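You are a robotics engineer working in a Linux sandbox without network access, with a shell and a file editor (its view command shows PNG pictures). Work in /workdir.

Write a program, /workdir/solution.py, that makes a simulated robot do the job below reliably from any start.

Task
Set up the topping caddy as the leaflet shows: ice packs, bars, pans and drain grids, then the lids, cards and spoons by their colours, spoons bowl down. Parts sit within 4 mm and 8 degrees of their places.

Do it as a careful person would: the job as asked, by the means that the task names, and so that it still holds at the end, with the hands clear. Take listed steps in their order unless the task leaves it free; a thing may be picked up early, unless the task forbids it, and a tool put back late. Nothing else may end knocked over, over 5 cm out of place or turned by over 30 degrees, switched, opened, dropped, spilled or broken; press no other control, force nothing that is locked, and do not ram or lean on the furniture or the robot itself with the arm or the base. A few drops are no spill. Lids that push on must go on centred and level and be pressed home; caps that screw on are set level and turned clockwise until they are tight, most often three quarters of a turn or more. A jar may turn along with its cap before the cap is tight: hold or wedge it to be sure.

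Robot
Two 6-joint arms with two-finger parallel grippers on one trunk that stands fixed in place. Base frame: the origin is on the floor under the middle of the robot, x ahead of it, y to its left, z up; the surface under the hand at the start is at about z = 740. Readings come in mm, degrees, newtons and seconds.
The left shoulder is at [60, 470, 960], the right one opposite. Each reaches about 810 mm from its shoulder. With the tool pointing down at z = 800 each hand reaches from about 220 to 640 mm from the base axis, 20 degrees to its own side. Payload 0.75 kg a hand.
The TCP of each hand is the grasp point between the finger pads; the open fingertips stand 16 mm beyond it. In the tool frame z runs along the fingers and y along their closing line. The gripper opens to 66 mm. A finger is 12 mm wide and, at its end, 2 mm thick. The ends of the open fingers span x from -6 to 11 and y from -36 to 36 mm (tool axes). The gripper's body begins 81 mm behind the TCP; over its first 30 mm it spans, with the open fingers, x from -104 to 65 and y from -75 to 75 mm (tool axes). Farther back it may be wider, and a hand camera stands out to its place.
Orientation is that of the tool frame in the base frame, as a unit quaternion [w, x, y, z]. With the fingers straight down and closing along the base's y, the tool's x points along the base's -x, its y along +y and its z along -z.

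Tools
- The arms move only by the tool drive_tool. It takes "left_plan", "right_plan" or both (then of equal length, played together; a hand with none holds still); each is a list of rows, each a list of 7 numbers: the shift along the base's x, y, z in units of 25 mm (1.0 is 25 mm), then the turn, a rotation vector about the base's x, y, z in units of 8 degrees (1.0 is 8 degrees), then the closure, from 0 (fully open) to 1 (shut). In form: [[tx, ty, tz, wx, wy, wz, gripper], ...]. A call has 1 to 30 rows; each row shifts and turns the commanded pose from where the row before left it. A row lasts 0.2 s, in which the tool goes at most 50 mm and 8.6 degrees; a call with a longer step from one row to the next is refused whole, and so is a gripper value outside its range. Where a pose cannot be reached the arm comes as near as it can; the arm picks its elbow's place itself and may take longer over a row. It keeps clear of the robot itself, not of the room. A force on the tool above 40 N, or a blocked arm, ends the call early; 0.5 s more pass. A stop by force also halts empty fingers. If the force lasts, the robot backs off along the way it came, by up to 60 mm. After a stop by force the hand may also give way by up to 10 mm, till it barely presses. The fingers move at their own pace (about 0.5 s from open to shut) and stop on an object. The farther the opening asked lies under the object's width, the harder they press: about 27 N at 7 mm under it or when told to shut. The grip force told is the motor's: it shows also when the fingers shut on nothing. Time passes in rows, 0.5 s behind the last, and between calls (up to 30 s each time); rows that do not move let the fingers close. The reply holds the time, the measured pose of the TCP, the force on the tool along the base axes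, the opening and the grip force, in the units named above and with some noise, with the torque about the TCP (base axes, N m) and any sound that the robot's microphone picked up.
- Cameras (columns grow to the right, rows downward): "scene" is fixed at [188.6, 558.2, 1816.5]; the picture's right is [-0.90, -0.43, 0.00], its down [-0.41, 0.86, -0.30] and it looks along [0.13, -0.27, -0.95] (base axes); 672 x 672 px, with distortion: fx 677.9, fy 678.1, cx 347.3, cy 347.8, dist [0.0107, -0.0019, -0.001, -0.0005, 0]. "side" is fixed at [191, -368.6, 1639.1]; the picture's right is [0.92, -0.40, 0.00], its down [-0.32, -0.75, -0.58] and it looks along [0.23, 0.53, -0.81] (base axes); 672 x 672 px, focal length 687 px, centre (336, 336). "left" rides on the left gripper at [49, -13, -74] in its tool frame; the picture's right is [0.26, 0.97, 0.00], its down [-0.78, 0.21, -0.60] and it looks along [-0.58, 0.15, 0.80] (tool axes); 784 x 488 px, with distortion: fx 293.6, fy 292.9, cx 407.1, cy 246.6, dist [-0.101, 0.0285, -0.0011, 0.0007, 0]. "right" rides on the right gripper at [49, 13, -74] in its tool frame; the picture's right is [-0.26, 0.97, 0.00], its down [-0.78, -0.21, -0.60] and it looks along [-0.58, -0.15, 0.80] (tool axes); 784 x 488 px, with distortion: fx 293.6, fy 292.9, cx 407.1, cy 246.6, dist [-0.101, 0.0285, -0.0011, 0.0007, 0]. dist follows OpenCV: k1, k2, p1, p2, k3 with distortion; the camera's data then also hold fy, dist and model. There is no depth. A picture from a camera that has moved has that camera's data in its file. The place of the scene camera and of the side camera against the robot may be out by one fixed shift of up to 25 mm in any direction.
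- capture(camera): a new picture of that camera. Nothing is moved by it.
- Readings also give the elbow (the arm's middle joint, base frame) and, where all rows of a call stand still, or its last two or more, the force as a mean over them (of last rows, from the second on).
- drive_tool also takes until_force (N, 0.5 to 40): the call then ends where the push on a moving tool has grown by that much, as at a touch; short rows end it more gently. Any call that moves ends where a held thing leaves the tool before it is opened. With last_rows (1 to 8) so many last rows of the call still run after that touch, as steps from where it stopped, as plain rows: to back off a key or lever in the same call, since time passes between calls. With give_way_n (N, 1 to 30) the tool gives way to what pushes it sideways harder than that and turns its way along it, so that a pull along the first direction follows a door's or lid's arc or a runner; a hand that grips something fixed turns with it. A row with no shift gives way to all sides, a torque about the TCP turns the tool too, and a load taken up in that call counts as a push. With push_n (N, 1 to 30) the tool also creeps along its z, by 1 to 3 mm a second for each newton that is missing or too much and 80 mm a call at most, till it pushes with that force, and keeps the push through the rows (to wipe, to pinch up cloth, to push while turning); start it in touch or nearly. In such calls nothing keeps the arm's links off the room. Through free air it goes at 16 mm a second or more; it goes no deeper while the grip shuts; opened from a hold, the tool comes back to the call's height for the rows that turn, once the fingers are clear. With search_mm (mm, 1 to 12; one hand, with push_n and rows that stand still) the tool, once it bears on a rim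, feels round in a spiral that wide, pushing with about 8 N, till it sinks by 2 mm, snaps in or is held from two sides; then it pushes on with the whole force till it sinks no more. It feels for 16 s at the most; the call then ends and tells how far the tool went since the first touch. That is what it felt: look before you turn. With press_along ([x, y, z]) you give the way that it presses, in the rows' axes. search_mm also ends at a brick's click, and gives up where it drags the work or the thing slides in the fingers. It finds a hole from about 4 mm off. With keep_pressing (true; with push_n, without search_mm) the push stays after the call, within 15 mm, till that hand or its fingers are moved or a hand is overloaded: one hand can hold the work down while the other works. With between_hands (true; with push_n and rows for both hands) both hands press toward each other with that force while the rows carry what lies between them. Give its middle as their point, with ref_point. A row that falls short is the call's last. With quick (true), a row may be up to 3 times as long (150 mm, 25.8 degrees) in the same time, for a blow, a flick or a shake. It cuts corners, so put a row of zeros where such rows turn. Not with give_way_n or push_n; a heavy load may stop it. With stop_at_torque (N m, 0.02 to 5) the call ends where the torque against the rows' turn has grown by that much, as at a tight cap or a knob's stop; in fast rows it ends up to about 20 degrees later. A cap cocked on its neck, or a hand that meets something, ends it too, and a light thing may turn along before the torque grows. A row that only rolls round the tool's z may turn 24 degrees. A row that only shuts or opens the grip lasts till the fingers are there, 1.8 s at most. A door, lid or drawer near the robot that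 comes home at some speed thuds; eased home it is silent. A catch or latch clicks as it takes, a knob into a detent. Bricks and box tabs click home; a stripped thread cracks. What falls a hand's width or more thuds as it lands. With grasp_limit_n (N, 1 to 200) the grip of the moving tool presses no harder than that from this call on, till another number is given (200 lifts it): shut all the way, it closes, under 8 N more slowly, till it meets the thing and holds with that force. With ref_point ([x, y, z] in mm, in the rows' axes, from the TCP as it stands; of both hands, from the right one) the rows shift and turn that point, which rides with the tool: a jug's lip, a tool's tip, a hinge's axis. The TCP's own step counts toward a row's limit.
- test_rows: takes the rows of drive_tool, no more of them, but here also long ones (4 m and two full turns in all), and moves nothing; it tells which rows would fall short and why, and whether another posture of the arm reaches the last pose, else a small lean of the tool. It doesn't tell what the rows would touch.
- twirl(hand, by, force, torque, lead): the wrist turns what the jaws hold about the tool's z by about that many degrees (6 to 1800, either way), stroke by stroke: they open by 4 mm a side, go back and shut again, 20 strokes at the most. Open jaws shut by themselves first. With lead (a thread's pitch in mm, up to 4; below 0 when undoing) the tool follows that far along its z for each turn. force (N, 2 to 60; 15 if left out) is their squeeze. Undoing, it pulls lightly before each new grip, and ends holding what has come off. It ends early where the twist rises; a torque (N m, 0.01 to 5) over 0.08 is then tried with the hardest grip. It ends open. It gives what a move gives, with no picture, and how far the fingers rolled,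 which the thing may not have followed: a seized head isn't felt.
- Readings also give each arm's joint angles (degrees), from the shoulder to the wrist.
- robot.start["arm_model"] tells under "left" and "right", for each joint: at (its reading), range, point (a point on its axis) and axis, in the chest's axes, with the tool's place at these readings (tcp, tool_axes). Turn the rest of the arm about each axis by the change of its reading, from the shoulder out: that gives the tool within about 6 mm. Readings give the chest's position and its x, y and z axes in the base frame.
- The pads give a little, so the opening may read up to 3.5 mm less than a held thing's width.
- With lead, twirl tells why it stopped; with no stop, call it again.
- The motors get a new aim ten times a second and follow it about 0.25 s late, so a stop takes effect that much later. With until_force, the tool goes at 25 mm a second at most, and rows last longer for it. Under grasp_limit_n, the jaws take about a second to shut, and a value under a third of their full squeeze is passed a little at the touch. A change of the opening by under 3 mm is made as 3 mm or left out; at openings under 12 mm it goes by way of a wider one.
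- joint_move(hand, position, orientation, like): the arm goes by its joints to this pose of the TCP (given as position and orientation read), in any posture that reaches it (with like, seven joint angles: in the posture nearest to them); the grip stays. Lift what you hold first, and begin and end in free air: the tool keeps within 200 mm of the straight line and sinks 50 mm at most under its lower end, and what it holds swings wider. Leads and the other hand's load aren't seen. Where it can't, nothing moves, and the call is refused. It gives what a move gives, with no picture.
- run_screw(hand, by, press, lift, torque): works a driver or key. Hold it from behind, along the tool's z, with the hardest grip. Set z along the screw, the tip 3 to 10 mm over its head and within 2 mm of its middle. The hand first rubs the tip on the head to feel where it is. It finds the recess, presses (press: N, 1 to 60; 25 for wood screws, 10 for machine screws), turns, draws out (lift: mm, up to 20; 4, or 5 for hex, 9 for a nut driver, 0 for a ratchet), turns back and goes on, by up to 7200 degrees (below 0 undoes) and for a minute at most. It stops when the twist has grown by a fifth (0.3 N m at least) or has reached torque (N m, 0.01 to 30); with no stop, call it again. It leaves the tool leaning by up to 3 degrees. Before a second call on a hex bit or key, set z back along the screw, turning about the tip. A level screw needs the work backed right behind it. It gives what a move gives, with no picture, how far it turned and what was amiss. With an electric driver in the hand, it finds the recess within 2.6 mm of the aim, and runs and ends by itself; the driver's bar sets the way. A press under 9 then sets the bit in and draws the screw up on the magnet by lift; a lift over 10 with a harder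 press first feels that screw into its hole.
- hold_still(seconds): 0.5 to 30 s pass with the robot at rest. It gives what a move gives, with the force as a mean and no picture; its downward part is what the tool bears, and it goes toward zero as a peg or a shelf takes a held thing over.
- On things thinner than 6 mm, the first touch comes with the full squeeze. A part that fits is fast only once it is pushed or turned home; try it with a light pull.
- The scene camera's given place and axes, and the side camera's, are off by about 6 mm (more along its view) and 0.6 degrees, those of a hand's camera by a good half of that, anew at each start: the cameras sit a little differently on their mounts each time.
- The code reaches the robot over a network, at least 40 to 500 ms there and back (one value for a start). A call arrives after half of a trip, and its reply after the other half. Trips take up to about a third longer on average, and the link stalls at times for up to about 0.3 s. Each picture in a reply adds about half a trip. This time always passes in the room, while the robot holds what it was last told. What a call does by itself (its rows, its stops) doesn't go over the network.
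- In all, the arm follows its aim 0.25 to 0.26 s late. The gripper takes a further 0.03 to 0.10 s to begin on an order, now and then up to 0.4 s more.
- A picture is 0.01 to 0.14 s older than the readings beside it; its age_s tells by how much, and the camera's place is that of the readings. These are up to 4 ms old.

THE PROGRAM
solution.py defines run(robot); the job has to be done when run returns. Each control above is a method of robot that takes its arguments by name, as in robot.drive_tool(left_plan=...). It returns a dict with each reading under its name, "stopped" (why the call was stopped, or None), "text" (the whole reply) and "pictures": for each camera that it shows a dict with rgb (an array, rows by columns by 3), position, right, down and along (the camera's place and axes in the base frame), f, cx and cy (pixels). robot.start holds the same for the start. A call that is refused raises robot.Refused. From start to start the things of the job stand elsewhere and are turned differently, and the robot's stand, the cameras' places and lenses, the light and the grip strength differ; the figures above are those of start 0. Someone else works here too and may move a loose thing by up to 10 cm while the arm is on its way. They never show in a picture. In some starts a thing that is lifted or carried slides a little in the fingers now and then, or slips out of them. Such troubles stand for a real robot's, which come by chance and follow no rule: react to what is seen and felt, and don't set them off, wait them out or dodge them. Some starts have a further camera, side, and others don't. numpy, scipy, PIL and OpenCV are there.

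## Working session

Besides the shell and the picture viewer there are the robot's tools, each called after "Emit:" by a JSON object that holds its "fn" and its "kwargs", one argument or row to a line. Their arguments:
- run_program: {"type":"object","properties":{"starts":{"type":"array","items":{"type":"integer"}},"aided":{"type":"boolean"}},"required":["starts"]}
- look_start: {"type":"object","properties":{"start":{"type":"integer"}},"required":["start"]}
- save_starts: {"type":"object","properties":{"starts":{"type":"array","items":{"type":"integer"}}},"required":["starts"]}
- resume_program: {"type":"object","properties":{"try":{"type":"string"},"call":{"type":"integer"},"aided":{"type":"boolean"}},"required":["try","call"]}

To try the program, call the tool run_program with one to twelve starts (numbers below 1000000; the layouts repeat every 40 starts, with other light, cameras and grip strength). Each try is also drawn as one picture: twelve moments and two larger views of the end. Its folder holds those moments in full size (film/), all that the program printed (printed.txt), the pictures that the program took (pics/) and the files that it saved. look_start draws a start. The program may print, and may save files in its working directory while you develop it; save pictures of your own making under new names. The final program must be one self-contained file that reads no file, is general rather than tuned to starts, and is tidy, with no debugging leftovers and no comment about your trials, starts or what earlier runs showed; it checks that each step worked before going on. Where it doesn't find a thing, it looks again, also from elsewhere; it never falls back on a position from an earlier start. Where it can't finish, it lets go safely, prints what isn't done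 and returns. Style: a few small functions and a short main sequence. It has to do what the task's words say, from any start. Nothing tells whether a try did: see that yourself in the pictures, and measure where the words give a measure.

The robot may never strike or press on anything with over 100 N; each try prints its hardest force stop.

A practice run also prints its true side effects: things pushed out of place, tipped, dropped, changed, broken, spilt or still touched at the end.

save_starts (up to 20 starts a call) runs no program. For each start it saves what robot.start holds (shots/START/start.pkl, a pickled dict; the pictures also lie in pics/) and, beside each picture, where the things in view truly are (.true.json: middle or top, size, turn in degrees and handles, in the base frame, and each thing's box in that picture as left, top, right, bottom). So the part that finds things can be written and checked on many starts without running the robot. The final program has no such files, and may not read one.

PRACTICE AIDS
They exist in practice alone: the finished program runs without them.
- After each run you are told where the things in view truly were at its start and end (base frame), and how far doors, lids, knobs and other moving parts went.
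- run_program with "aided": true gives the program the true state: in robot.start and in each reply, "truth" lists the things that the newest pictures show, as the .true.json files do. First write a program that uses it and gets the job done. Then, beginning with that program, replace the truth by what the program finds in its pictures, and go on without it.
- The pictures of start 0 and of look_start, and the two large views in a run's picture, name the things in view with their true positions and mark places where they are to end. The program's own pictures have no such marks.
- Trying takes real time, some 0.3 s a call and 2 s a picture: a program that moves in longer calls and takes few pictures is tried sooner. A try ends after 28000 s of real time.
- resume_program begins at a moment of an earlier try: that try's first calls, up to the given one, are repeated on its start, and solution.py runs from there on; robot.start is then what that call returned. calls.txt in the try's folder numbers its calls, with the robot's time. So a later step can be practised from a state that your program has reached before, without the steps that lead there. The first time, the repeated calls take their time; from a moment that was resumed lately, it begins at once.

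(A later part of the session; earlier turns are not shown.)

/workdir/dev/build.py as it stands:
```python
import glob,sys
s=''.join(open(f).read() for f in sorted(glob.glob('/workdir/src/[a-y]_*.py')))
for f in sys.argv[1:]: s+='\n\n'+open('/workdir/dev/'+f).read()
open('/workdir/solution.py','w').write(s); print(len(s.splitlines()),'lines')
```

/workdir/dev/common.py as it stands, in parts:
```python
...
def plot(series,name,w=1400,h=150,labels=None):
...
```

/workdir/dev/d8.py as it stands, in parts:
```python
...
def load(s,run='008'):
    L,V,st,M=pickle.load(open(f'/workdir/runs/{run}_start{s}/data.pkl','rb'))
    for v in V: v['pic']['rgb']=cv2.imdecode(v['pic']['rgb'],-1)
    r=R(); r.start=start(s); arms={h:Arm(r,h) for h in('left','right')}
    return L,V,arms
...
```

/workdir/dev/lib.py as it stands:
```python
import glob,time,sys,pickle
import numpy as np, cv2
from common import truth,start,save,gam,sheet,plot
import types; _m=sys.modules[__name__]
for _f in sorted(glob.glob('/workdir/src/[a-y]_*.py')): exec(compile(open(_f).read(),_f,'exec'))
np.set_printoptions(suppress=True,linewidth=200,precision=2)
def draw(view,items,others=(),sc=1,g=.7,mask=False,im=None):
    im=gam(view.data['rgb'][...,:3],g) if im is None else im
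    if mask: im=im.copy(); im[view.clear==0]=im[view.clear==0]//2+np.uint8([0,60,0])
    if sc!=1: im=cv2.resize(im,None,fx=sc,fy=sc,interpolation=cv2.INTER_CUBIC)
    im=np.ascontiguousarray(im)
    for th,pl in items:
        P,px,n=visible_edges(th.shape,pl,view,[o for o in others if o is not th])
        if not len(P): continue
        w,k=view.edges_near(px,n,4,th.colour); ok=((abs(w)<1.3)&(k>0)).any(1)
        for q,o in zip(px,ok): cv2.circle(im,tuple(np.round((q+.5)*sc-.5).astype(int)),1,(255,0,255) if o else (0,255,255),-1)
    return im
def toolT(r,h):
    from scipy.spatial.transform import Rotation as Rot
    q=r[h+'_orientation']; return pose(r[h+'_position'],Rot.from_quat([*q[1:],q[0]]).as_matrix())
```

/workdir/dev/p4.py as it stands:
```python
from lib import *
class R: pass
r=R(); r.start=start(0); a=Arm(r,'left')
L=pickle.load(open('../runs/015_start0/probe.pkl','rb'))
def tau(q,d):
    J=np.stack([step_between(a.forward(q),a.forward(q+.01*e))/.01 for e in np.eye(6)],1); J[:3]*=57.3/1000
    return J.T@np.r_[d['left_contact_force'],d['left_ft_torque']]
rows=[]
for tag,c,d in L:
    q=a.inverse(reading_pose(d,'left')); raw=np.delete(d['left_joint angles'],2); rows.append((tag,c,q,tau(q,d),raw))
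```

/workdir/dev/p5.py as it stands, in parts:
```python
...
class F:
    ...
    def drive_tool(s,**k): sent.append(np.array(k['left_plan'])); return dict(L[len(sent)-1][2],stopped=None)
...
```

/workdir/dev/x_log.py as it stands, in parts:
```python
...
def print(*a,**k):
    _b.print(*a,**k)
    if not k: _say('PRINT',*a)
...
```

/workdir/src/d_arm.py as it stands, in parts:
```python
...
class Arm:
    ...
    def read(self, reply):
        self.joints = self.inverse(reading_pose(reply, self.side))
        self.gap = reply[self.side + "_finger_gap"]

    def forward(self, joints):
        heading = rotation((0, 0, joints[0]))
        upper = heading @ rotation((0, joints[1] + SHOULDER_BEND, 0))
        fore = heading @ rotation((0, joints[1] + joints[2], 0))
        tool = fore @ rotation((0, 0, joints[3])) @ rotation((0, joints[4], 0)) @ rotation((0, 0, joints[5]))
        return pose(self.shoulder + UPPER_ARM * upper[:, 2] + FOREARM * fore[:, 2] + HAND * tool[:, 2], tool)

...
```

```bash
cd /workdir/dev && python - <<'E'
exec(open('p4.py').read())
from scipy.spatial.transform import Rotation as Rot
np.set_printoptions(precision=4)
for j in (5,1):
  print(j)
  for tag,c,d in L:
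    if tag==('sweep',j):
        p=a.forward(c); x=Rot.from_matrix(p[:3,:3]).as_quat(); x*=np.sign(x[1]); print(np.r_[x[3],x[:3]],d['left_orientation'],p[:3,3].round(1),d['left_position'],d['left_joint angles'])
E
```

```text
5
[-0.0091  0.267   0.9633  0.0262] [-0.02, 0.268, 0.963, 0.029] [439.9 277.6 835.7] [437.2, 278.6, 826.5] [28.2, 27.0, 0.0, 98.7, -3.3, 57.4, -1.1]
[-0.0092  0.2678  0.9631  0.0261] [-0.02, 0.268, 0.963, 0.029] [439.9 277.6 835.7] [437.2, 278.6, 826.5] [28.2, 27.0, 0.0, 98.6, -3.3, 57.4, -1.1]
[-0.0092  0.2687  0.9628  0.0261] [-0.02, 0.272, 0.962, 0.029] [439.9 277.6 835.7] [437.3, 278.5, 826.6] [28.2, 27.0, 0.0, 98.6, -3.2, 57.4, -1.7]
[-0.0092  0.2695  0.9626  0.0261] [-0.02, 0.272, 0.962, 0.028] [439.9 277.6 835.7] [437.4, 278.5, 826.6] [28.2, 27.0, 0.0, 98.6, -3.2, 57.4, -1.7]
[-0.0092  0.2704  0.9624  0.0261] [-0.02, 0.272, 0.962, 0.028] [439.9 277.6 835.7] [437.4, 278.5, 826.6] [28.2, 27.0, 0.0, 98.6, -3.2, 57.4, -1.7]
[-0.0093  0.2712  0.9621  0.0261] [-0.02, 0.272, 0.962, 0.028] [439.9 277.6 835.7] [437.3, 278.5, 826.6] [28.2, 27.0, 0.0, 98.6, -3.2, 57.4, -1.7]
[-0.0093  0.272   0.9619  0.0261] [-0.02, 0.272, 0.962, 0.028] [439.9 277.6 835.7] [437.3, 278.5, 826.6] [28.2, 27.0, 0.0, 98.6, -3.2, 57.4, -1.7]
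[-0.0093  0.2729  0.9616  0.0261] [-0.02, 0.272, 0.962, 0.028] [439.9 277.6 835.7] [437.3, 278.6, 826.5] [28.2, 27.0, 0.0, 98.6, -3.2, 57.4, -1.7]
[-0.0093  0.2737  0.9614  0.0261] [-0.023, 0.275, 0.961, 0.029] [439.9 277.6 835.7] [436.4, 279.5, 826.6] [28.2, 27.0, 0.0, 98.6, -3.2, 57.8, -1.9]
[-0.0094  0.2746  0.9612  0.0261] [-0.023, 0.275, 0.961, 0.029] [439.9 277.6 835.7] [436.6, 279.3, 826.8] [28.2, 27.0, 0.0, 98.6, -3.2, 57.8, -1.9]
[-0.0094  0.2754  0.9609  0.0261] [-0.023, 0.275, 0.961, 0.029] [439.9 277.6 835.7] [436.8, 279.3, 826.8] [28.2, 27.0, 0.0, 98.5, -3.2, 57.8, -1.9]
[-0.0094  0.2762  0.9607  0.0261] [-0.023, 0.279, 0.96, 0.029] [439.9 277.6 835.7] [436.9, 279.2, 826.9] [28.2, 27.0, 0.0, 98.5, -3.2, 57.8, -2.4]
[-0.0094  0.2771  0.9604  0.0261] [-0.023, 0.278, 0.96, 0.029] [439.9 277.6 835.7] [436.8, 279.0, 826.9] [28.2, 27.0, 0.0, 98.5, -3.2, 57.8, -2.4]
[-0.0094  0.2779  0.9602  0.026 ] [-0.023, 0.278, 0.96, 0.029] [439.9 277.6 835.7] [436.9, 278.9, 826.9] [28.1, 27.0, 0.0, 98.5, -3.2, 57.8, -2.4]
[-0.0095  0.2788  0.96    0.026 ] [-0.023, 0.278, 0.96, 0.029] [439.9 277.6 835.7] [437.0, 278.9, 827.0] [28.1, 27.0, 0.0, 98.4, -3.2, 57.8, -2.4]
[-0.0095  0.2796  0.9597  0.026 ] [-0.023, 0.282, 0.959, 0.028] [439.9 277.6 835.7] [437.0, 278.8, 827.0] [28.1, 27.0, 0.0, 98.4, -3.2, 57.8, -2.9]
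[-0.0095  0.2804  0.9595  0.026 ] [-0.023, 0.283, 0.959, 0.028] [439.9 277.6 835.7] [437.0, 278.8, 827.0] [28.1, 27.0, 0.0, 98.4, -3.2, 57.8, -3.0]
[-0.0095  0.2813  0.9592  0.026 ] [-0.023, 0.283, 0.959, 0.028] [439.9 277.6 835.7] [437.0, 278.8, 826.9] [28.1, 27.0, 0.0, 98.4, -3.2, 57.8, -3.0]
[-0.0096  0.2821  0.959   0.026 ] [-0.023, 0.283, 0.959, 0.028] [439.9 277.6 835.7] [437.0, 278.8, 826.9] [28.1, 27.0, 0.0, 98.4, -3.2, 57.8, -3.0]
[-0.0096  0.2829  0.9587  0.026 ] [-0.023, 0.283, 0.959, 0.028] [439.9 277.6 835.7] [437.0, 278.9, 826.9] [28.1, 27.0, 0.0, 98.4, -3.2, 57.8, -3.0]
[-0.0096  0.2838  0.9585  0.026 ] [-0.022, 0.287, 0.957, 0.028] [439.9 277.6 835.7] [437.1, 278.8, 826.9] [28.1, 27.0, 0.0, 98.4, -3.1, 57.8, -3.6]
[-0.0096  0.2846  0.9582  0.026 ] [-0.022, 0.287, 0.957, 0.028] [439.9 277.6 835.7] [437.2, 278.8, 827.0] [28.1, 27.1, 0.0, 98.4, -3.1, 57.8, -3.6]
1
[ 0.0628  0.2424  0.968  -0.0157] [0.054, 0.244, 0.968, -0.015] [471.3 250.2 868.9] [468.9, 250.9, 862.5] [28.1, 24.8, 0.0, 94.3, 0.1, 54.5, -0.3]
[ 0.0621  0.2424  0.9681 -0.0156] [0.054, 0.244, 0.968, -0.015] [471.2 250.2 868.3] [469.0, 251.1, 862.2] [28.1, 24.9, 0.0, 94.3, 0.1, 54.5, -0.3]
[ 0.0614  0.2425  0.9681 -0.0154] [0.053, 0.244, 0.968, -0.014] [471.1 250.3 867.6] [469.2, 251.1, 862.3] [28.1, 24.9, 0.0, 94.3, 0.1, 54.5, -0.3]
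[ 0.0607  0.2425  0.9681 -0.0152] [0.053, 0.244, 0.968, -0.014] [471.  250.4 867. ] [469.3, 251.2, 862.1] [28.1, 24.9, 0.0, 94.3, 0.1, 54.5, -0.4]
[ 0.0601  0.2425  0.9682 -0.015 ] [0.055, 0.244, 0.968, -0.015] [470.9 250.4 866.3] [469.7, 251.0, 861.9] [28.1, 24.9, 0.0, 94.3, 0.1, 54.3, -0.4]
[ 0.0594  0.2425  0.9682 -0.0149] [0.049, 0.244, 0.968, -0.013] [470.8 250.5 865.7] [468.3, 252.0, 858.1] [28.1, 25.3, 0.0, 94.3, 0.1, 54.6, -0.4]
[ 0.0587  0.2425  0.9683 -0.0147] [0.049, 0.244, 0.968, -0.013] [470.6 250.6 865. ] [468.4, 252.0, 858.0] [28.1, 25.4, 0.0, 94.3, 0.1, 54.6, -0.4]
[ 0.058   0.2425  0.9683 -0.0145] [0.05, 0.244, 0.968, -0.013] [470.5 250.6 864.4] [468.8, 251.6, 858.2] [28.1, 25.4, 0.0, 94.3, 0.1, 54.4, -0.4]
[ 0.0574  0.2425  0.9683 -0.0144] [0.05, 0.244, 0.968, -0.013] [470.4 250.7 863.7] [468.7, 251.6, 858.0] [28.1, 25.4, 0.0, 94.4, 0.1, 54.4, -0.4]
[ 0.0567  0.2425  0.9684 -0.0142] [0.05, 0.244, 0.968, -0.013] [470.3 250.7 863.1] [468.7, 251.7, 857.8] [28.1, 25.4, 0.0, 94.4, 0.1, 54.4, -0.4]
[ 0.056   0.2425  0.9684 -0.014 ] [0.05, 0.244, 0.968, -0.014] [470.2 250.8 862.4] [468.9, 251.8, 857.4] [28.1, 25.4, 0.0, 94.4, 0.1, 54.2, -0.4]
[ 0.0553  0.2425  0.9685 -0.0139] [0.044, 0.244, 0.969, -0.012] [470.  250.9 861.8] [466.9, 252.9, 854.4] [28.1, 25.7, 0.0, 94.5, 0.1, 54.6, -0.4]
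[ 0.0547  0.2426  0.9685 -0.0137] [0.044, 0.244, 0.969, -0.011] [469.9 250.9 861.1] [467.0, 252.9, 854.2] [28.0, 25.8, 0.0, 94.4, 0.1, 54.6, -0.4]
[ 0.054   0.2426  0.9685 -0.0135] [0.044, 0.244, 0.969, -0.011] [469.8 251.  860.5] [467.5, 252.9, 853.7] [28.0, 25.9, 0.0, 94.4, 0.1, 54.6, -0.4]
[ 0.0533  0.2426  0.9686 -0.0133] [0.044, 0.244, 0.969, -0.011] [469.7 251.1 859.8] [467.6, 252.9, 853.6] [28.0, 25.9, 0.0, 94.4, 0.1, 54.5, -0.4]
[ 0.0526  0.2426  0.9686 -0.0132] [0.046, 0.244, 0.969, -0.011] [469.6 251.1 859.2] [468.0, 252.6, 853.3] [28.0, 26.0, 0.0, 94.4, 0.1, 54.3, -0.4]
[ 0.052   0.2426  0.9686 -0.013 ] [0.046, 0.244, 0.969, -0.011] [469.4 251.2 858.5] [468.0, 252.7, 853.1] [28.0, 26.0, 0.0, 94.4, 0.1, 54.3, -0.4]
[ 0.0513  0.2426  0.9687 -0.0128] [0.045, 0.244, 0.969, -0.011] [469.3 251.3 857.9] [468.0, 252.7, 852.9] [28.0, 26.0, 0.0, 94.4, 0.1, 54.3, -0.4]
[ 0.0506  0.2426  0.9687 -0.0127] [0.045, 0.244, 0.969, -0.011] [469.2 251.3 857.2] [468.3, 252.8, 852.4] [28.0, 26.0, 0.0, 94.4, 0.0, 54.3, -0.4]
[ 0.0499  0.2426  0.9688 -0.0125] [0.038, 0.244, 0.969, -0.01] [469.  251.4 856.6] [466.1, 253.9, 849.8] [28.0, 26.4, 0.0, 94.4, 0.0, 54.7, -0.4]
[ 0.0492  0.2426  0.9688 -0.0123] [0.039, 0.244, 0.969, -0.01] [468.9 251.5 855.9] [466.4, 253.8, 849.8] [28.0, 26.4, 0.0, 94.4, 0.0, 54.7, -0.4]
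[ 0.0486  0.2426  0.9688 -0.0122] [0.039, 0.244, 0.969, -0.01] [468.8 251.5 855.3] [466.4, 253.8, 849.7] [28.0, 26.4, 0.0, 94.4, 0.0, 54.7, -0.4]
```

```bash
cd /workdir/dev && python - <<'E'
from lib import *
L=pickle.load(open('../runs/011_start0/L.pkl','rb'))
for j in (5,3):
    print(j,' | '.join('%.2f %s'%(c[j],np.delete(raw,2)[3:]) for t,c,q,raw,tm,p in L if t==j))
exec(open('p4.py').read())
for tag,c,d in L:
    if tag==('sweep',2): print(d['left_orientation'],d['left_position'],d['left_joint angles'],d['time_s'])
E
```

```text
5 0.15 [ 0.  51.3  0. ] | 0.30 [ 0.1 51.3 -0.1] | 0.45 [ 0.2 51.3 -0.7] | 0.60 [ 0.2 51.3 -0.7] | 0.75 [ 0.3 51.3 -0.7] | 0.90 [ 0.  51.1 -0.9] | 1.05 [ 0.2 51.1 -1.1] | 1.20 [ 0.2 51.1 -1.2] | 1.05 [ 0.2 51.1 -1.2] | 0.90 [ 0.2 51.2 -1.3] | 0.75 [ 0.2 51.2 -1.3] | 0.60 [ 0.2 51.2 -0.9] | 0.45 [ 0.2 51.2 -0.8] | 0.30 [ 0.2 51.2 -0.8] | 0.15 [ 0.2 51.2 -0.6] | -0.00 [ 0.2 51.2 -0.6] | -0.15 [ 0.2 51.2 -0.3] | -0.30 [ 0.2 51.2 -0.2] | -0.45 [ 0.2 51.2  0.1] | -0.60 [ 0.2 51.2  0.1] | -0.75 [ 0.2 51.2  0.1] | -0.90 [ 0.2 51.2  0.3] | -1.05 [ 0.2 51.2  0.3] | -1.20 [ 0.2 51.2  0.5] | -1.05 [ 0.2 51.2  0.5] | -0.90 [ 0.2 51.2  0.5] | -0.75 [ 0.2 51.2  0.5] | -0.60 [ 0.2 51.2  0.5] | -0.45 [ 0.2 51.2  0.5] | -0.30 [ 0.2 51.1  0.2] | -0.15 [ 0.2 51.1  0.2] | -0.00 [ 0.2 51.1  0.2]
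3 0.15 [ 0.1 51.  -0.3] | 0.30 [ 0.1 51.  -0.3] | 0.45 [ 0.1 51.  -0.3] | 0.60 [-0.8 51.   0.2] | 0.75 [-0.9 51.1  0.2] | 0.90 [-0.9 51.3  0.2] | 1.05 [-0.9 51.3  0.2] | 1.20 [-1.1 51.3  0.2] | 1.05 [-1.4 51.3  0.2] | 0.90 [-1.4 51.3  0.2] | 0.75 [-0.8 51.3  0. ] | 0.60 [-0.8 51.3  0. ] | 0.45 [-0.8 51.3  0. ] | 0.30 [-0.3 51.3 -0.1] | 0.15 [-0.3 51.3 -0.1] | 0.00 [-0.3 51.2 -0.1] | -0.15 [ 0.2 51.4 -0.3] | -0.30 [ 0.2 51.4 -0.3] | -0.45 [ 0.2 51.4  0.3] | -0.60 [ 0.2 51.4  0.3] | -0.75 [ 0.2 51.4  0.3] | -0.90 [ 1.1 51.4 -0.2] | -1.05 [ 1.1 51.4 -0.2] | -1.20 [ 1.1 51.3 -0.2] | -1.05 [ 1.1 51.3 -0.2] | -0.90 [ 1.1 51.3 -0.2] | -0.75 [ 1.1 51.3 -0.2] | -0.60 [ 0.5 51.3  0. ] | -0.45 [ 0.5 51.3  0. ] | -0.30 [ 0.5 51.3  0. ] | -0.15 [ 0.5 51.3  0. ] | 0.00 [-0.1 51.3  0.2]Traceback (most recent call last):
  File "<stdin>", line 7, in <module>
KeyError: 'time_s'
```

```bash
cd /workdir && cat > dev/x_probe5.py <<'E'
import pickle
def run(robot):
    L=[]
    def go(tag,steps,hold=2):
        rows=[[*map(float,np.array(s)/(25,25,25,8,8,8)),0.] for s in steps]+[[0.]*7]*hold
        r=robot.drive_tool(left_plan=rows); L.append((tag,np.array(steps),{k:v for k,v in r.items() if k.startswith('left') or k=='time_s'}))
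    for k in range(8): go('null',[[0]*6])
    for k in range(45): go('yaw0',[[0,0,0,0,0,.06]])
    for k in range(30): go('yaw0b',[[0,0,0,0,0,-.06]])
    go('go',[[0,0,0,0,0,7.3]]*6)
    for k in range(45): go('yaw45',[[0,0,0,0,0,.06]])
    for k in range(40): go('y',[[0,.15,0,0,0,0]])
    go('go',[[10,0,-35,0,0,0]]*6)
    for k in range(50): go('z',[[0,0,-.3,0,0,0]])
    go('go',[[8,0,0,0,0,0]])
    for k in range(40): go('x',[[.3,0,0,0,0,0]])
    for k in range(40): go('pitch',[[0,0,0,0,-.06,0]])
    pickle.dump(L,open('probe.pkl','wb'))
LIMIT=500
E
python dev/build.py x_probe5.py x_guard.py
```

```text
1705 lines
```

Emit:
{"fn": "run_program", "kwargs": {
  "starts": [0],
  "aided": true
}}

```text
start 0: the program ran to its end; ended at 359 s after 301 calls; force stops 0; side effects: none; picture: runs/016_start0/film.png
truly, at the start (base frame, mm): topping caddy middle [416.0, 248.0, 775.0], turned -22.0 degrees; ice pack middle [512.0, 42.0, 754.0], turned -93.0 degrees; pan bar middle [362.0, -138.0, 756.0], turned -90.0 degrees; ice pack middle [512.0, -36.0, 754.0], turned -87.0 degrees; pan bar middle [362.0, -174.0, 756.0], turned -90.0 degrees; topping pan middle [352.0, 660.0, 769.0], turned -90.0 degrees; drain grid middle [357.0, 44.0, 758.0], turned -90.0 degrees; yellow pan lid middle [493.0, 566.0, 758.0], turned -90.0 degrees; cheese card middle [584.0, 479.0, 764.0], turned -90.0 degrees; yellow topping spoon middle [530.0, -134.0, 753.0], turned 90.0 degrees; topping pan middle [352.0, 566.0, 769.0], turned -90.0 degrees; drain grid middle [357.0, -22.0, 758.0], turned -90.0 degrees; green pan lid middle [494.0, 472.0, 758.0], turned -90.0 degrees; chives card middle [583.0, 655.0, 764.0], turned -90.0 degrees; green topping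 spoon middle [530.0, -172.0, 753.0], turned 90.0 degrees; topping pan middle [353.0, 472.0, 769.0], turned -90.0 degrees
truly, at the end (base frame, mm): topping caddy middle [416.0, 248.0, 775.0], turned -22.0 degrees; ice pack middle [512.0, 42.0, 754.0], turned -93.0 degrees; pan bar middle [362.0, -138.0, 756.0], turned -90.0 degrees; ice pack middle [512.0, -36.0, 754.0], turned -87.0 degrees; pan bar middle [362.0, -174.0, 756.0], turned -90.0 degrees; topping pan middle [352.0, 660.0, 769.0], turned -90.0 degrees; drain grid middle [357.0, 44.0, 758.0], turned -90.0 degrees; yellow pan lid middle [493.0, 566.0, 758.0], turned -90.0 degrees; cheese card middle [584.0, 479.0, 764.0], turned -90.0 degrees; yellow topping spoon middle [530.0, -134.0, 753.0], turned 90.0 degrees; topping pan middle [352.0, 566.0, 769.0], turned -90.0 degrees; drain grid middle [357.0, -22.0, 758.0], turned -90.0 degrees; green pan lid middle [494.0, 472.0, 758.0], turned -90.0 degrees; chives card middle [583.0, 655.0, 764.0], turned -90.0 degrees; green topping spoon middle [530.0, -172.0, 753.0], turned 90.0 degrees; topping pan middle [353.0, 472.0, 769.0], turned -90.0 degrees
calls 301 real 85 s, in robot 85 s, cpu 1 s alarm True
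```

```bash
cd /workdir/dev && python - <<'E'
from lib import *
L=pickle.load(open('../runs/016_start0/probe.pkl','rb'))
def seq(tag): return [d for t,s,d in L if t==tag]
for tag in('null','yaw0','yaw0b','yaw45'):
    print(tag,' '.join('%.1f'%d['left_joint angles'][6] for d in seq(tag))); print('   j4',' '.join('%.1f'%d['left_joint angles'][4] for d in seq(tag)))
S=[]
for tag,k,st in(('y',1,.15),('z',2,-.3),('x',0,.3),('pitch',0,0)):
    P=np.array([d['left_position'] for d in seq(tag)]); P[:,k]-=st*np.arange(len(P)); Q=np.array([np.delete(d['left_joint angles'],2) for d in seq(tag)])
    S+=[(P-P[0]).T,(Q-Q[0]).T]
plot(S,'a',w=1000,h=130)
E
```

```text
null 7.2 7.2 7.2 7.2 7.2 7.2 7.2 7.2
   j4 0.2 0.2 0.2 0.2 0.2 0.2 0.2 0.2
yaw0 7.2 7.2 7.2 7.2 7.2 7.2 7.4 7.4 7.4 7.4 7.4 7.4 7.8 7.8 7.9 7.9 7.9 7.9 7.9 8.4 8.4 8.4 8.4 8.4 8.4 8.4 8.5 8.8 8.8 8.8 8.8 8.8 9.2 9.3 9.3 9.3 9.3 9.3 9.3 9.3 9.3 9.8 9.9 9.9 9.9
   j4 0.1 0.1 0.1 0.1 0.1 0.1 0.1 0.1 0.1 0.1 0.2 0.2 0.1 0.1 0.1 0.1 0.1 0.1 0.1 0.1 0.1 0.0 0.0 0.0 0.0 0.0 0.0 0.1 0.1 0.1 0.2 0.2 0.1 0.1 0.1 0.1 0.1 0.1 0.1 0.1 0.1 0.0 0.0 0.0 0.0
yaw0b 9.9 9.9 9.9 9.9 9.9 9.9 9.9 9.3 9.3 9.3 9.3 9.3 9.3 9.3 9.3 9.0 9.0 9.0 9.0 9.0 9.0 9.0 9.0 9.0 8.4 8.4 8.4 8.4 8.4 8.4
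   j4 0.0 0.0 0.0 0.0 0.0 0.0 0.0 0.2 0.2 0.2 0.2 0.2 0.2 0.2 0.2 0.1 0.1 0.1 0.1 0.1 0.1 0.1 0.1 0.1 0.2 0.2 0.2 0.2 0.2 0.2
yaw45 51.7 51.7 51.7 52.2 52.2 52.2 52.2 52.2 52.2 52.2 52.2 52.7 52.7 52.7 52.7 52.7 52.7 52.7 52.7 53.1 53.1 53.1 53.1 53.1 53.1 53.1 53.2 53.6 53.6 53.8 53.8 53.8 53.8 53.8 53.8 54.2 54.2 54.2 54.2 54.2 54.2 54.2 54.2 54.2 54.5
   j4 0.2 0.2 0.2 0.1 0.1 0.1 0.1 0.1 0.1 0.1 0.1 0.1 0.1 0.1 0.1 0.1 0.1 0.1 0.1 0.0 0.0 0.0 0.0 0.0 0.0 0.0 0.0 0.0 0.0 0.0 0.0 0.0 0.0 0.0 0.0 -0.1 -0.1 -0.1 -0.1 -0.1 -0.1 -0.1 -0.1 -0.1 -0.1
```

View /workdir/v/a.png

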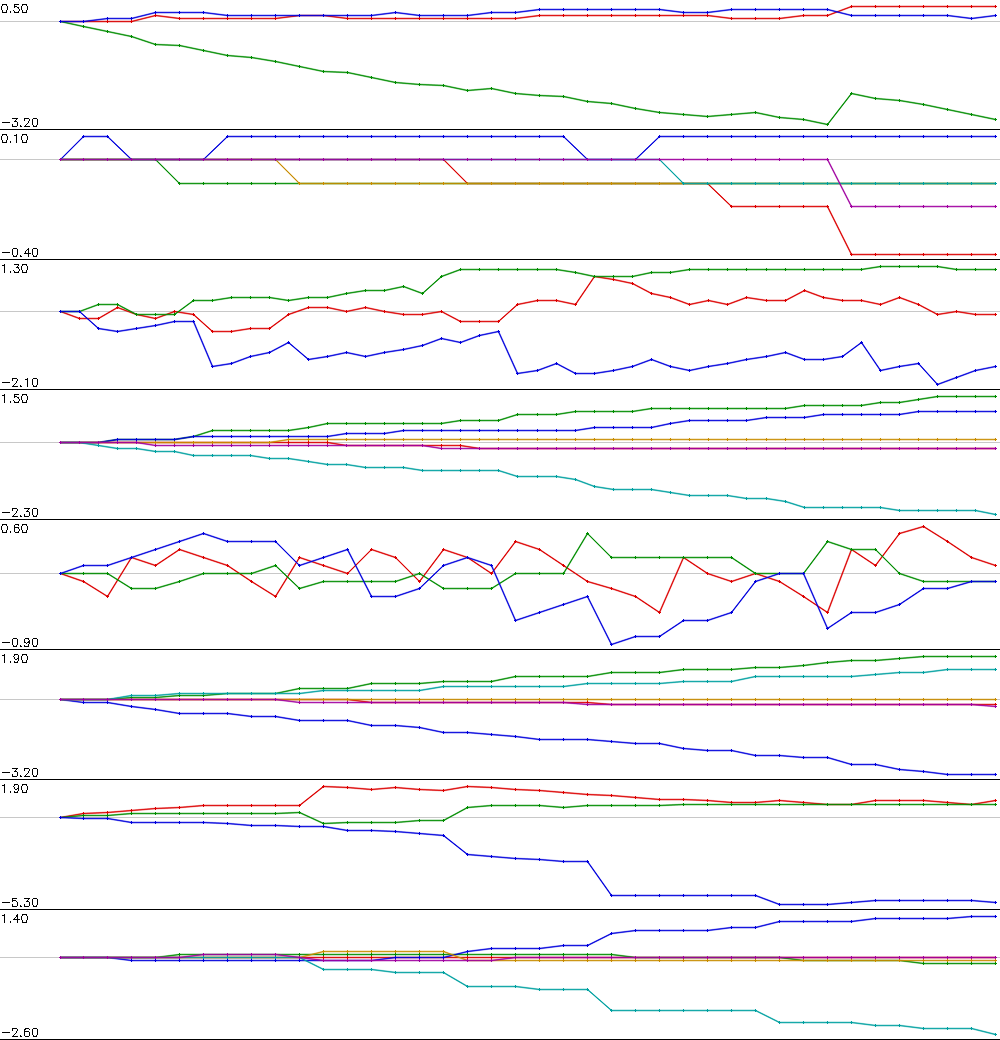

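```bash
cd /workdir; ls; wc -l src/*.py; ls dev; cat src/d_arm.py
```

```text
dev
log.txt
pics
runs
shots
solution.py
src
start0
v
   75 src/a_geometry.py
  211 src/b_shapes.py
  289 src/c_vision.py
  261 src/d_arm.py
  156 src/e_table.py
  233 src/f_plan.py
  211 src/g_find.py
  147 src/h_hands.py
   69 src/i_job.py
 1652 total
build.py
cad.pkl
cad2.pkl
cad3.pkl
cal1.py
cal2.py
common.py
d8.py
ev.py
ev2.py
exp_head.py
fing.pkl
kin.py
lg.sh
lib.py
m2.py
m_caddy.py
m_caddy2.py
m_caddy3.py
m_fing.py
m_pan.py
m_parts.py
m_spoon.py
meas.py
mv.py
o1.txt
o2.txt
obs0.pkl
obs13.pkl
obs19.pkl
obs21.pkl
obs3.pkl
obs31.pkl
obs4.pkl
obs7.pkl
ov.py
p4.py
p5.py
parts.pkl
sim.py
sm.sh
src_010
src_013
t.py
t2.py
t3.py
t4.py
worlds.py
x_data.py
x_guard.py
x_lim.py
x_log.py
x_probe.py
x_probe2.py
x_probe3.py
x_probe4.py
x_probe5.py
zo.py


# ---------------------------------------------------------------- the arms

UPPER_ARM, FOREARM, HAND, SHOULDER_BEND = 305.94, 300.0, 200.0, 11.31
LOWEST, HIGHEST = np.array([-100, -60, 22, -150, 14, -172]), np.array([100, 69, 150, 150, 122, 172])
FULL_GAP = 66.0
DOWN = turned(y=180)


class Trouble(Exception):
    """A step did not go as it should."""


def reading_pose(reply, side):
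    w, *axis = reply[side + "_orientation"]
    angle = np.degrees(2 * np.arctan2(np.linalg.norm(axis), w))
    return pose(reply[side + "_position"], angle * unit(np.array(axis)))


def strain(joints):
    """How awkward postures are: endless beyond the joints' limits."""
    spare = np.minimum(joints - LOWEST, HIGHEST - joints)
    cost = 3 * np.exp(-spare / (5, 2, 5, 20, 8, 6)).sum(-1) + (joints[..., 5] / 200) ** 2
    return np.where((spare > 0).all(-1), cost, np.inf)


def backed(tool, distance):
    return tool @ pose((0, 0, -distance))


def step_between(start, end):
    """The shift and the turn from one pose to another, in base axes."""
    return np.r_[end[:3, 3] - start[:3, 3], to_twist(end @ invert(start))[3:]]


def stepped(start, step):
    return pose(start[:3, 3] + step[:3], rotation(step[3:]) @ start[:3, :3])


def limited(step, shift, turn):
    return step / max(1, np.linalg.norm(step[:3]) / shift, np.linalg.norm(step[3:]) / turn)


@dataclass(eq=False)
class Load(Thing):
    """A thing in the fingers, placed in tool axes."""
    thing: Thing = None
    taken: np.ndarray = None    # how it was taken, or where it has slid to
    width: float = 0.0


class Arm:
    """One arm with its gripper and camera. Joints are as read; poses are the true ones."""

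    def __init__(self, robot, side):
        self.robot, self.side = robot, side
        model, chest = robot.start["arm_model"][side], np.round(robot.start["chest position"])
        self.shoulder = chest + model["point"][1]
        self.error = np.zeros(6)        # true joint angles less the readings
        self.flange = pose()            # where the fingers truly sit on the wrist
        self.lens = robot.start["pictures"][side]
        self.nominal_mount = invert(pose(chest + model["tcp"], squared_up(model["tool_axes"]))) @ camera_pose(self.lens)
        self.mount = self.nominal_mount
        self.push = np.zeros(6)         # which way each joint was last driven
        self.opening = FULL_GAP
        self.load = None
        self.read(robot.start)
        self.aim = self.command(self.joints)    # where the robot's command is believed to stand

    def read(self, reply):
        self.joints = self.inverse(reading_pose(reply, self.side))
        self.gap = reply[self.side + "_finger_gap"]

    def forward(self, joints):
        heading = rotation((0, 0, joints[0]))
        upper = heading @ rotation((0, joints[1] + SHOULDER_BEND, 0))
        fore = heading @ rotation((0, joints[1] + joints[2], 0))
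        tool = fore @ rotation((0, 0, joints[3])) @ rotation((0, joints[4], 0)) @ rotation((0, 0, joints[5]))
        return pose(self.shoulder + UPPER_ARM * upper[:, 2] + FOREARM * fore[:, 2] + HAND * tool[:, 2], tool)

    def inverse(self, places):
        x, y, z = np.moveaxis(places[..., :3, 3] - HAND * places[..., :3, 2] - self.shoulder, -1, 0)
        span = np.sqrt(x * x + y * y + z * z)
        heading, slope = np.arctan2(y, x), np.arctan2(np.hypot(x, y), z)
        upper, fore = (np.arccos(np.clip((a * a + span * span - b * b) / (2 * a * span), -1, 1))
                       for a, b in ((UPPER_ARM, FOREARM), (FOREARM, UPPER_ARM)))
        side = np.stack([-np.sin(heading), np.cos(heading), 0 * heading], -1)
        along = np.sin(slope + fore)[..., None] * np.cross(side, UP) + np.cos(slope + fore)[..., None] * UP
        rest = np.stack([np.cross(side, along), side, along], -2) @ places[..., :3, :3]
        angles = [heading, slope - upper, upper + fore, np.arctan2(rest[..., 1, 2], rest[..., 0, 2]),
                  np.arccos(np.clip(rest[..., 2, 2], -1, 1)), np.arctan2(rest[..., 2, 1], -rest[..., 2, 0])]
        return np.degrees(np.stack(angles, -1)) + (0, -SHOULDER_BEND, SHOULDER_BEND, 0, 0, 0)

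    def tool(self, joints=None):
        return self.forward((self.joints if joints is None else joints) + self.error) @ self.flange

    def joints_for(self, tools):
        return self.inverse(tools @ invert(self.flange)) - self.error

    def nearest_joints(self, tool):
        """Joints for a pose; one that is too far away is drawn in toward the shoulder."""
        inward = unit((self.shoulder - tool[:3, 3]) * (1, 1, 0))
        joints = self.joints_for(np.array([pose(inward * step) @ tool for step in np.arange(0, 120, 0.5)]))
        within = (joints[:, 2] > LOWEST[2] - 1) & (joints[:, 1] < HIGHEST[1] + 0.5)
        return np.clip(joints[np.argmax(within)], LOWEST - 1, HIGHEST + 1)

    def bearing(self, point):
        return np.degrees(np.arctan2(point[1] - self.shoulder[1], point[0] - self.shoulder[0]))

    def over(self, heading, radius, height, lean=0.0):
        """A pose that points down, placed by its bearing and distance from the shoulder."""
        return pose((*self.shoulder[:2], TABLE + height), (0, 0, heading)) @ pose((radius, 0, 0), (0, 180 - lean, 0))

    def view(self, data):
        fingers = [carry(invert(self.mount), finger)
                   for piece in FINGER_PIECES for finger in both_fingers(piece, self.gap)]
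        return View(data, self.tool() @ self.mount, fingers)

    def look(self):
        data = self.robot.capture(camera=self.side)["pictures"][self.side]
        self.joints = self.inverse(camera_pose(data) @ invert(self.nominal_mount))
        return self.view(data)

    def command(self, joints):
        """The pose to ask for, so that weight and friction leave the joints at some angles."""
        upper, fore = np.sin(np.radians([joints[1] + SHOULDER_BEND, joints[1] + joints[2]]))
        weight = np.array([0, -0.9 * upper - 0.5 * fore, -0.55 * fore, 0, 0, 0])
        friction = np.array([0.12, 0.5 + 0.47 * upper, 0.37, 0.12, 0.12, 0.12])
        return self.forward(joints + weight + self.push * friction)

    def learn(self, share):
        """Corrects where the command is believed to stand, by where the arm has come to rest."""
        self.aim = stepped(self.aim, limited(share * step_between(self.aim, self.command(self.joints)), 5, 1))

    def row_to(self, aim, opening):
        step = limited(step_between(self.aim, aim), 49, 8.4)
        self.aim, self.opening = stepped(self.aim, step), opening
        return [*map(float, step / (25, 25, 25, 8, 8, 8)), float(1 - opening / FULL_GAP)]

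    def drive(self, aims, openings):
        """Sends the command through some poses, one row each."""
        steps = list(zip(aims, openings))
        for first in range(0, len(steps), 30):
            rows = [self.row_to(*step) for step in steps[first:first + 30]]
            reply = self.robot.drive_tool(**{self.side + "_plan": rows})
            self.read(reply)
            if reply["stopped"] or "out of reach" in reply["text"]:
                self.push *= not reply["stopped"]
                self.aim = self.command(self.joints)
                if self.load and "left the tool" in reply["text"]:
                    raise Trouble(f"the {self.lose()} slipped out of the {self.side} hand")
                if reply["stopped"] or np.linalg.norm(self.aim[:3, 3] - aims[first:first + 30][-1][:3, 3]) > 12:
                    raise Trouble(f"the {self.side} arm did not get through: {reply['stopped'] or 'out of reach'}")

    def lose(self):
        """Gives up the load for lost below the hand."""
        thing, middle = self.load.thing, carry(self.tool() @ self.load.place, self.load.shape.bounds.mean(0))
        thing.near, self.load = np.r_[middle[:2], TRAY_FLOOR], None
        return thing

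    def grip(self, opening):
        self.drive([self.aim] * 3, [opening] * 3)

    def paced(self, path, speed):
        """Joint angles along a path, some mm apart and closer at both ends."""
        path = np.vstack([self.joints, path])
        tools = [self.forward(joints) for joints in path]
        steps = np.array([offset(a, b) for a, b in zip(tools, tools[1:])]).reshape(-1, 2, 3)
        run = np.r_[0, np.cumsum((np.linalg.norm(steps, axis=2) / (speed, 7.5)).max(1) + 1e-6)]
        pace = np.r_[0.3, 0.7, np.ones(int(run[-1])), 0.7, 0.3]
        return np.stack([np.interp(np.cumsum(pace) / pace.sum() * run[-1], run, column) for column in path.T], 1)

    def play(self, rows, first=None, then=None):
        """Moves through joint angles, one row each, with the fingers set first or afterwards."""
        aims, last = [self.aim] * (2 if first else 0), self.joints
        for joints in rows:
            moved = abs(joints - last) > 0.1
            self.push, last = np.where(moved, np.sign(joints - last), self.push), np.where(moved, joints, last)
            aims.append(self.command(joints))
        self.drive(aims + aims[-1:] * 3, [first or self.opening] * (len(aims) + 1) + [then or first or self.opening] * 2)

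    def follow(self, path, speed=35, **fingers):
        """Moves along joint angles through free air."""
        self.play(self.paced(path, speed), **fingers)
        self.learn(0.5)
        if np.linalg.norm(offset(self.tool(), self.tool(path[-1]))[:3]) > 18:
            raise Trouble(f"the {self.side} arm is held up")

    def line_to(self, tool, start=None):
        """Joints along the straight way to a pose."""
        start = self.tool() if start is None else start
        way = offset(start, tool)
        shares = np.linspace(0, 1, 2 + int(np.linalg.norm(way[:3]) / 8))[1:]
        return np.array([self.nearest_joints(start @ from_twist(share * way)) for share in shares])

    def slide(self, tool, speed=18, **fingers):
        self.follow(self.line_to(tool), speed, **fingers)

    def creep(self, tool, speed=7):
        """Moves slowly and straight, where the hand may touch something."""
        self.play(self.paced(self.line_to(tool), speed))

    def miss(self, tool, points, way):
        """How far points that ride on the tool are from where a pose puts them: aside, and behind."""
        misses = carry(tool, points) - carry(self.tool(), points)
        return np.linalg.norm(np.cross(misses, way), axis=1).max(), (misses @ way).mean()

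    def settle(self, tool, points, way, within, **fingers):
        """Runs up to a pose until points on the tool are within some mm of it.

        Each joint comes in as it will go on along the way, so that its friction stays the same.
        """
        goal = self.nearest_joints(tool)
        onward = self.nearest_joints(pose(5 * way) @ tool) - goal
        run_up = np.copysign(np.maximum(abs(onward), (0.3, 0.5, 0.5, 0.5, 0.5, 0.5)), onward)
        for share in (1, 0.7, 0.5, 0.5, 0.5):
            rows = goal - np.outer((1, 1, 0.9, 0.7, 0.5, 0.3, 0.15, 0.05, 0), run_up)
            self.play(np.vstack([self.paced(self.line_to(self.tool(rows[0])), 18), rows]), **fingers)
            aside, behind = self.miss(tool, points, way)
            if aside < within and abs(behind) < 2 * within:
                return self.learn(0.3)
            self.learn(share)
        if max(aside, abs(behind)) > 4:
            raise Trouble(f"the {self.side} arm does not settle")


# ---------------------------------------------------------------- calibration

LIKELY_ERRORS = np.array([1.5, 0.6, 0.6, 4, 2, 4, 0.8, 0.8, 0.8, 0.3, 0.3, 0.3])


def find_mount(arm):
    """Finds where the hand's camera sits from how it sees the fingers."""
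    view = View(arm.look().data, arm.nominal_mount)
    found = fit(Thing(fingers_shape(arm.gap)), [view], pose(), (3, 3, 3, 0.4, 0.4, 0.4), frame=view.place)
    if found.support > 0.55:
        arm.mount = invert(found.place) @ arm.nominal_mount
    return found.support > 0.55


def solve_errors(arms, sightings, caddy):
    """Sets the arms' joint errors and the caddy's place so that all sightings of it agree."""
    floor = np.diag([0.2, 0.2, 0.3, 0.05, 0.05, 0.04]) ** 2
    weights = [np.linalg.cholesky(np.linalg.inv(3 * np.linalg.inv(certainty) + floor)).T
               for *_, certainty in sightings]

    def misfit(values):
        caddy.place = pose((*values[:2], TABLE), (0, 0, values[2]))
        for arm, own in zip(arms, values[3:].reshape(-1, 12) * LIKELY_ERRORS):
            arm.error, arm.flange = own[:6], from_twist(own[6:])
        return np.concatenate([weight @ offset(arm.tool(joints) @ arm.mount @ in_camera, caddy.place)
                               for weight, (arm, joints, in_camera, _) in zip(weights, sightings)] + [values[3:]])

    values = np.r_[caddy.place[:2, 3], yaw_of(caddy.place), np.zeros(12 * len(arms))]
    for _ in range(6):
        now = misfit(values)
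        gains = np.stack([misfit(values + 0.01 * step) - now for step in np.eye(len(values))], 1) / 0.01
        trust = np.ones(len(now)) if _ < 2 else 1 / np.sqrt(1 + (now / 3) ** 2)
        values -= np.linalg.lstsq(gains * trust[:, None], now * trust, rcond=None)[0]
    return np.sqrt((misfit(values)[:6 * len(sightings)].reshape(-1, 6) ** 2).mean(1))
```

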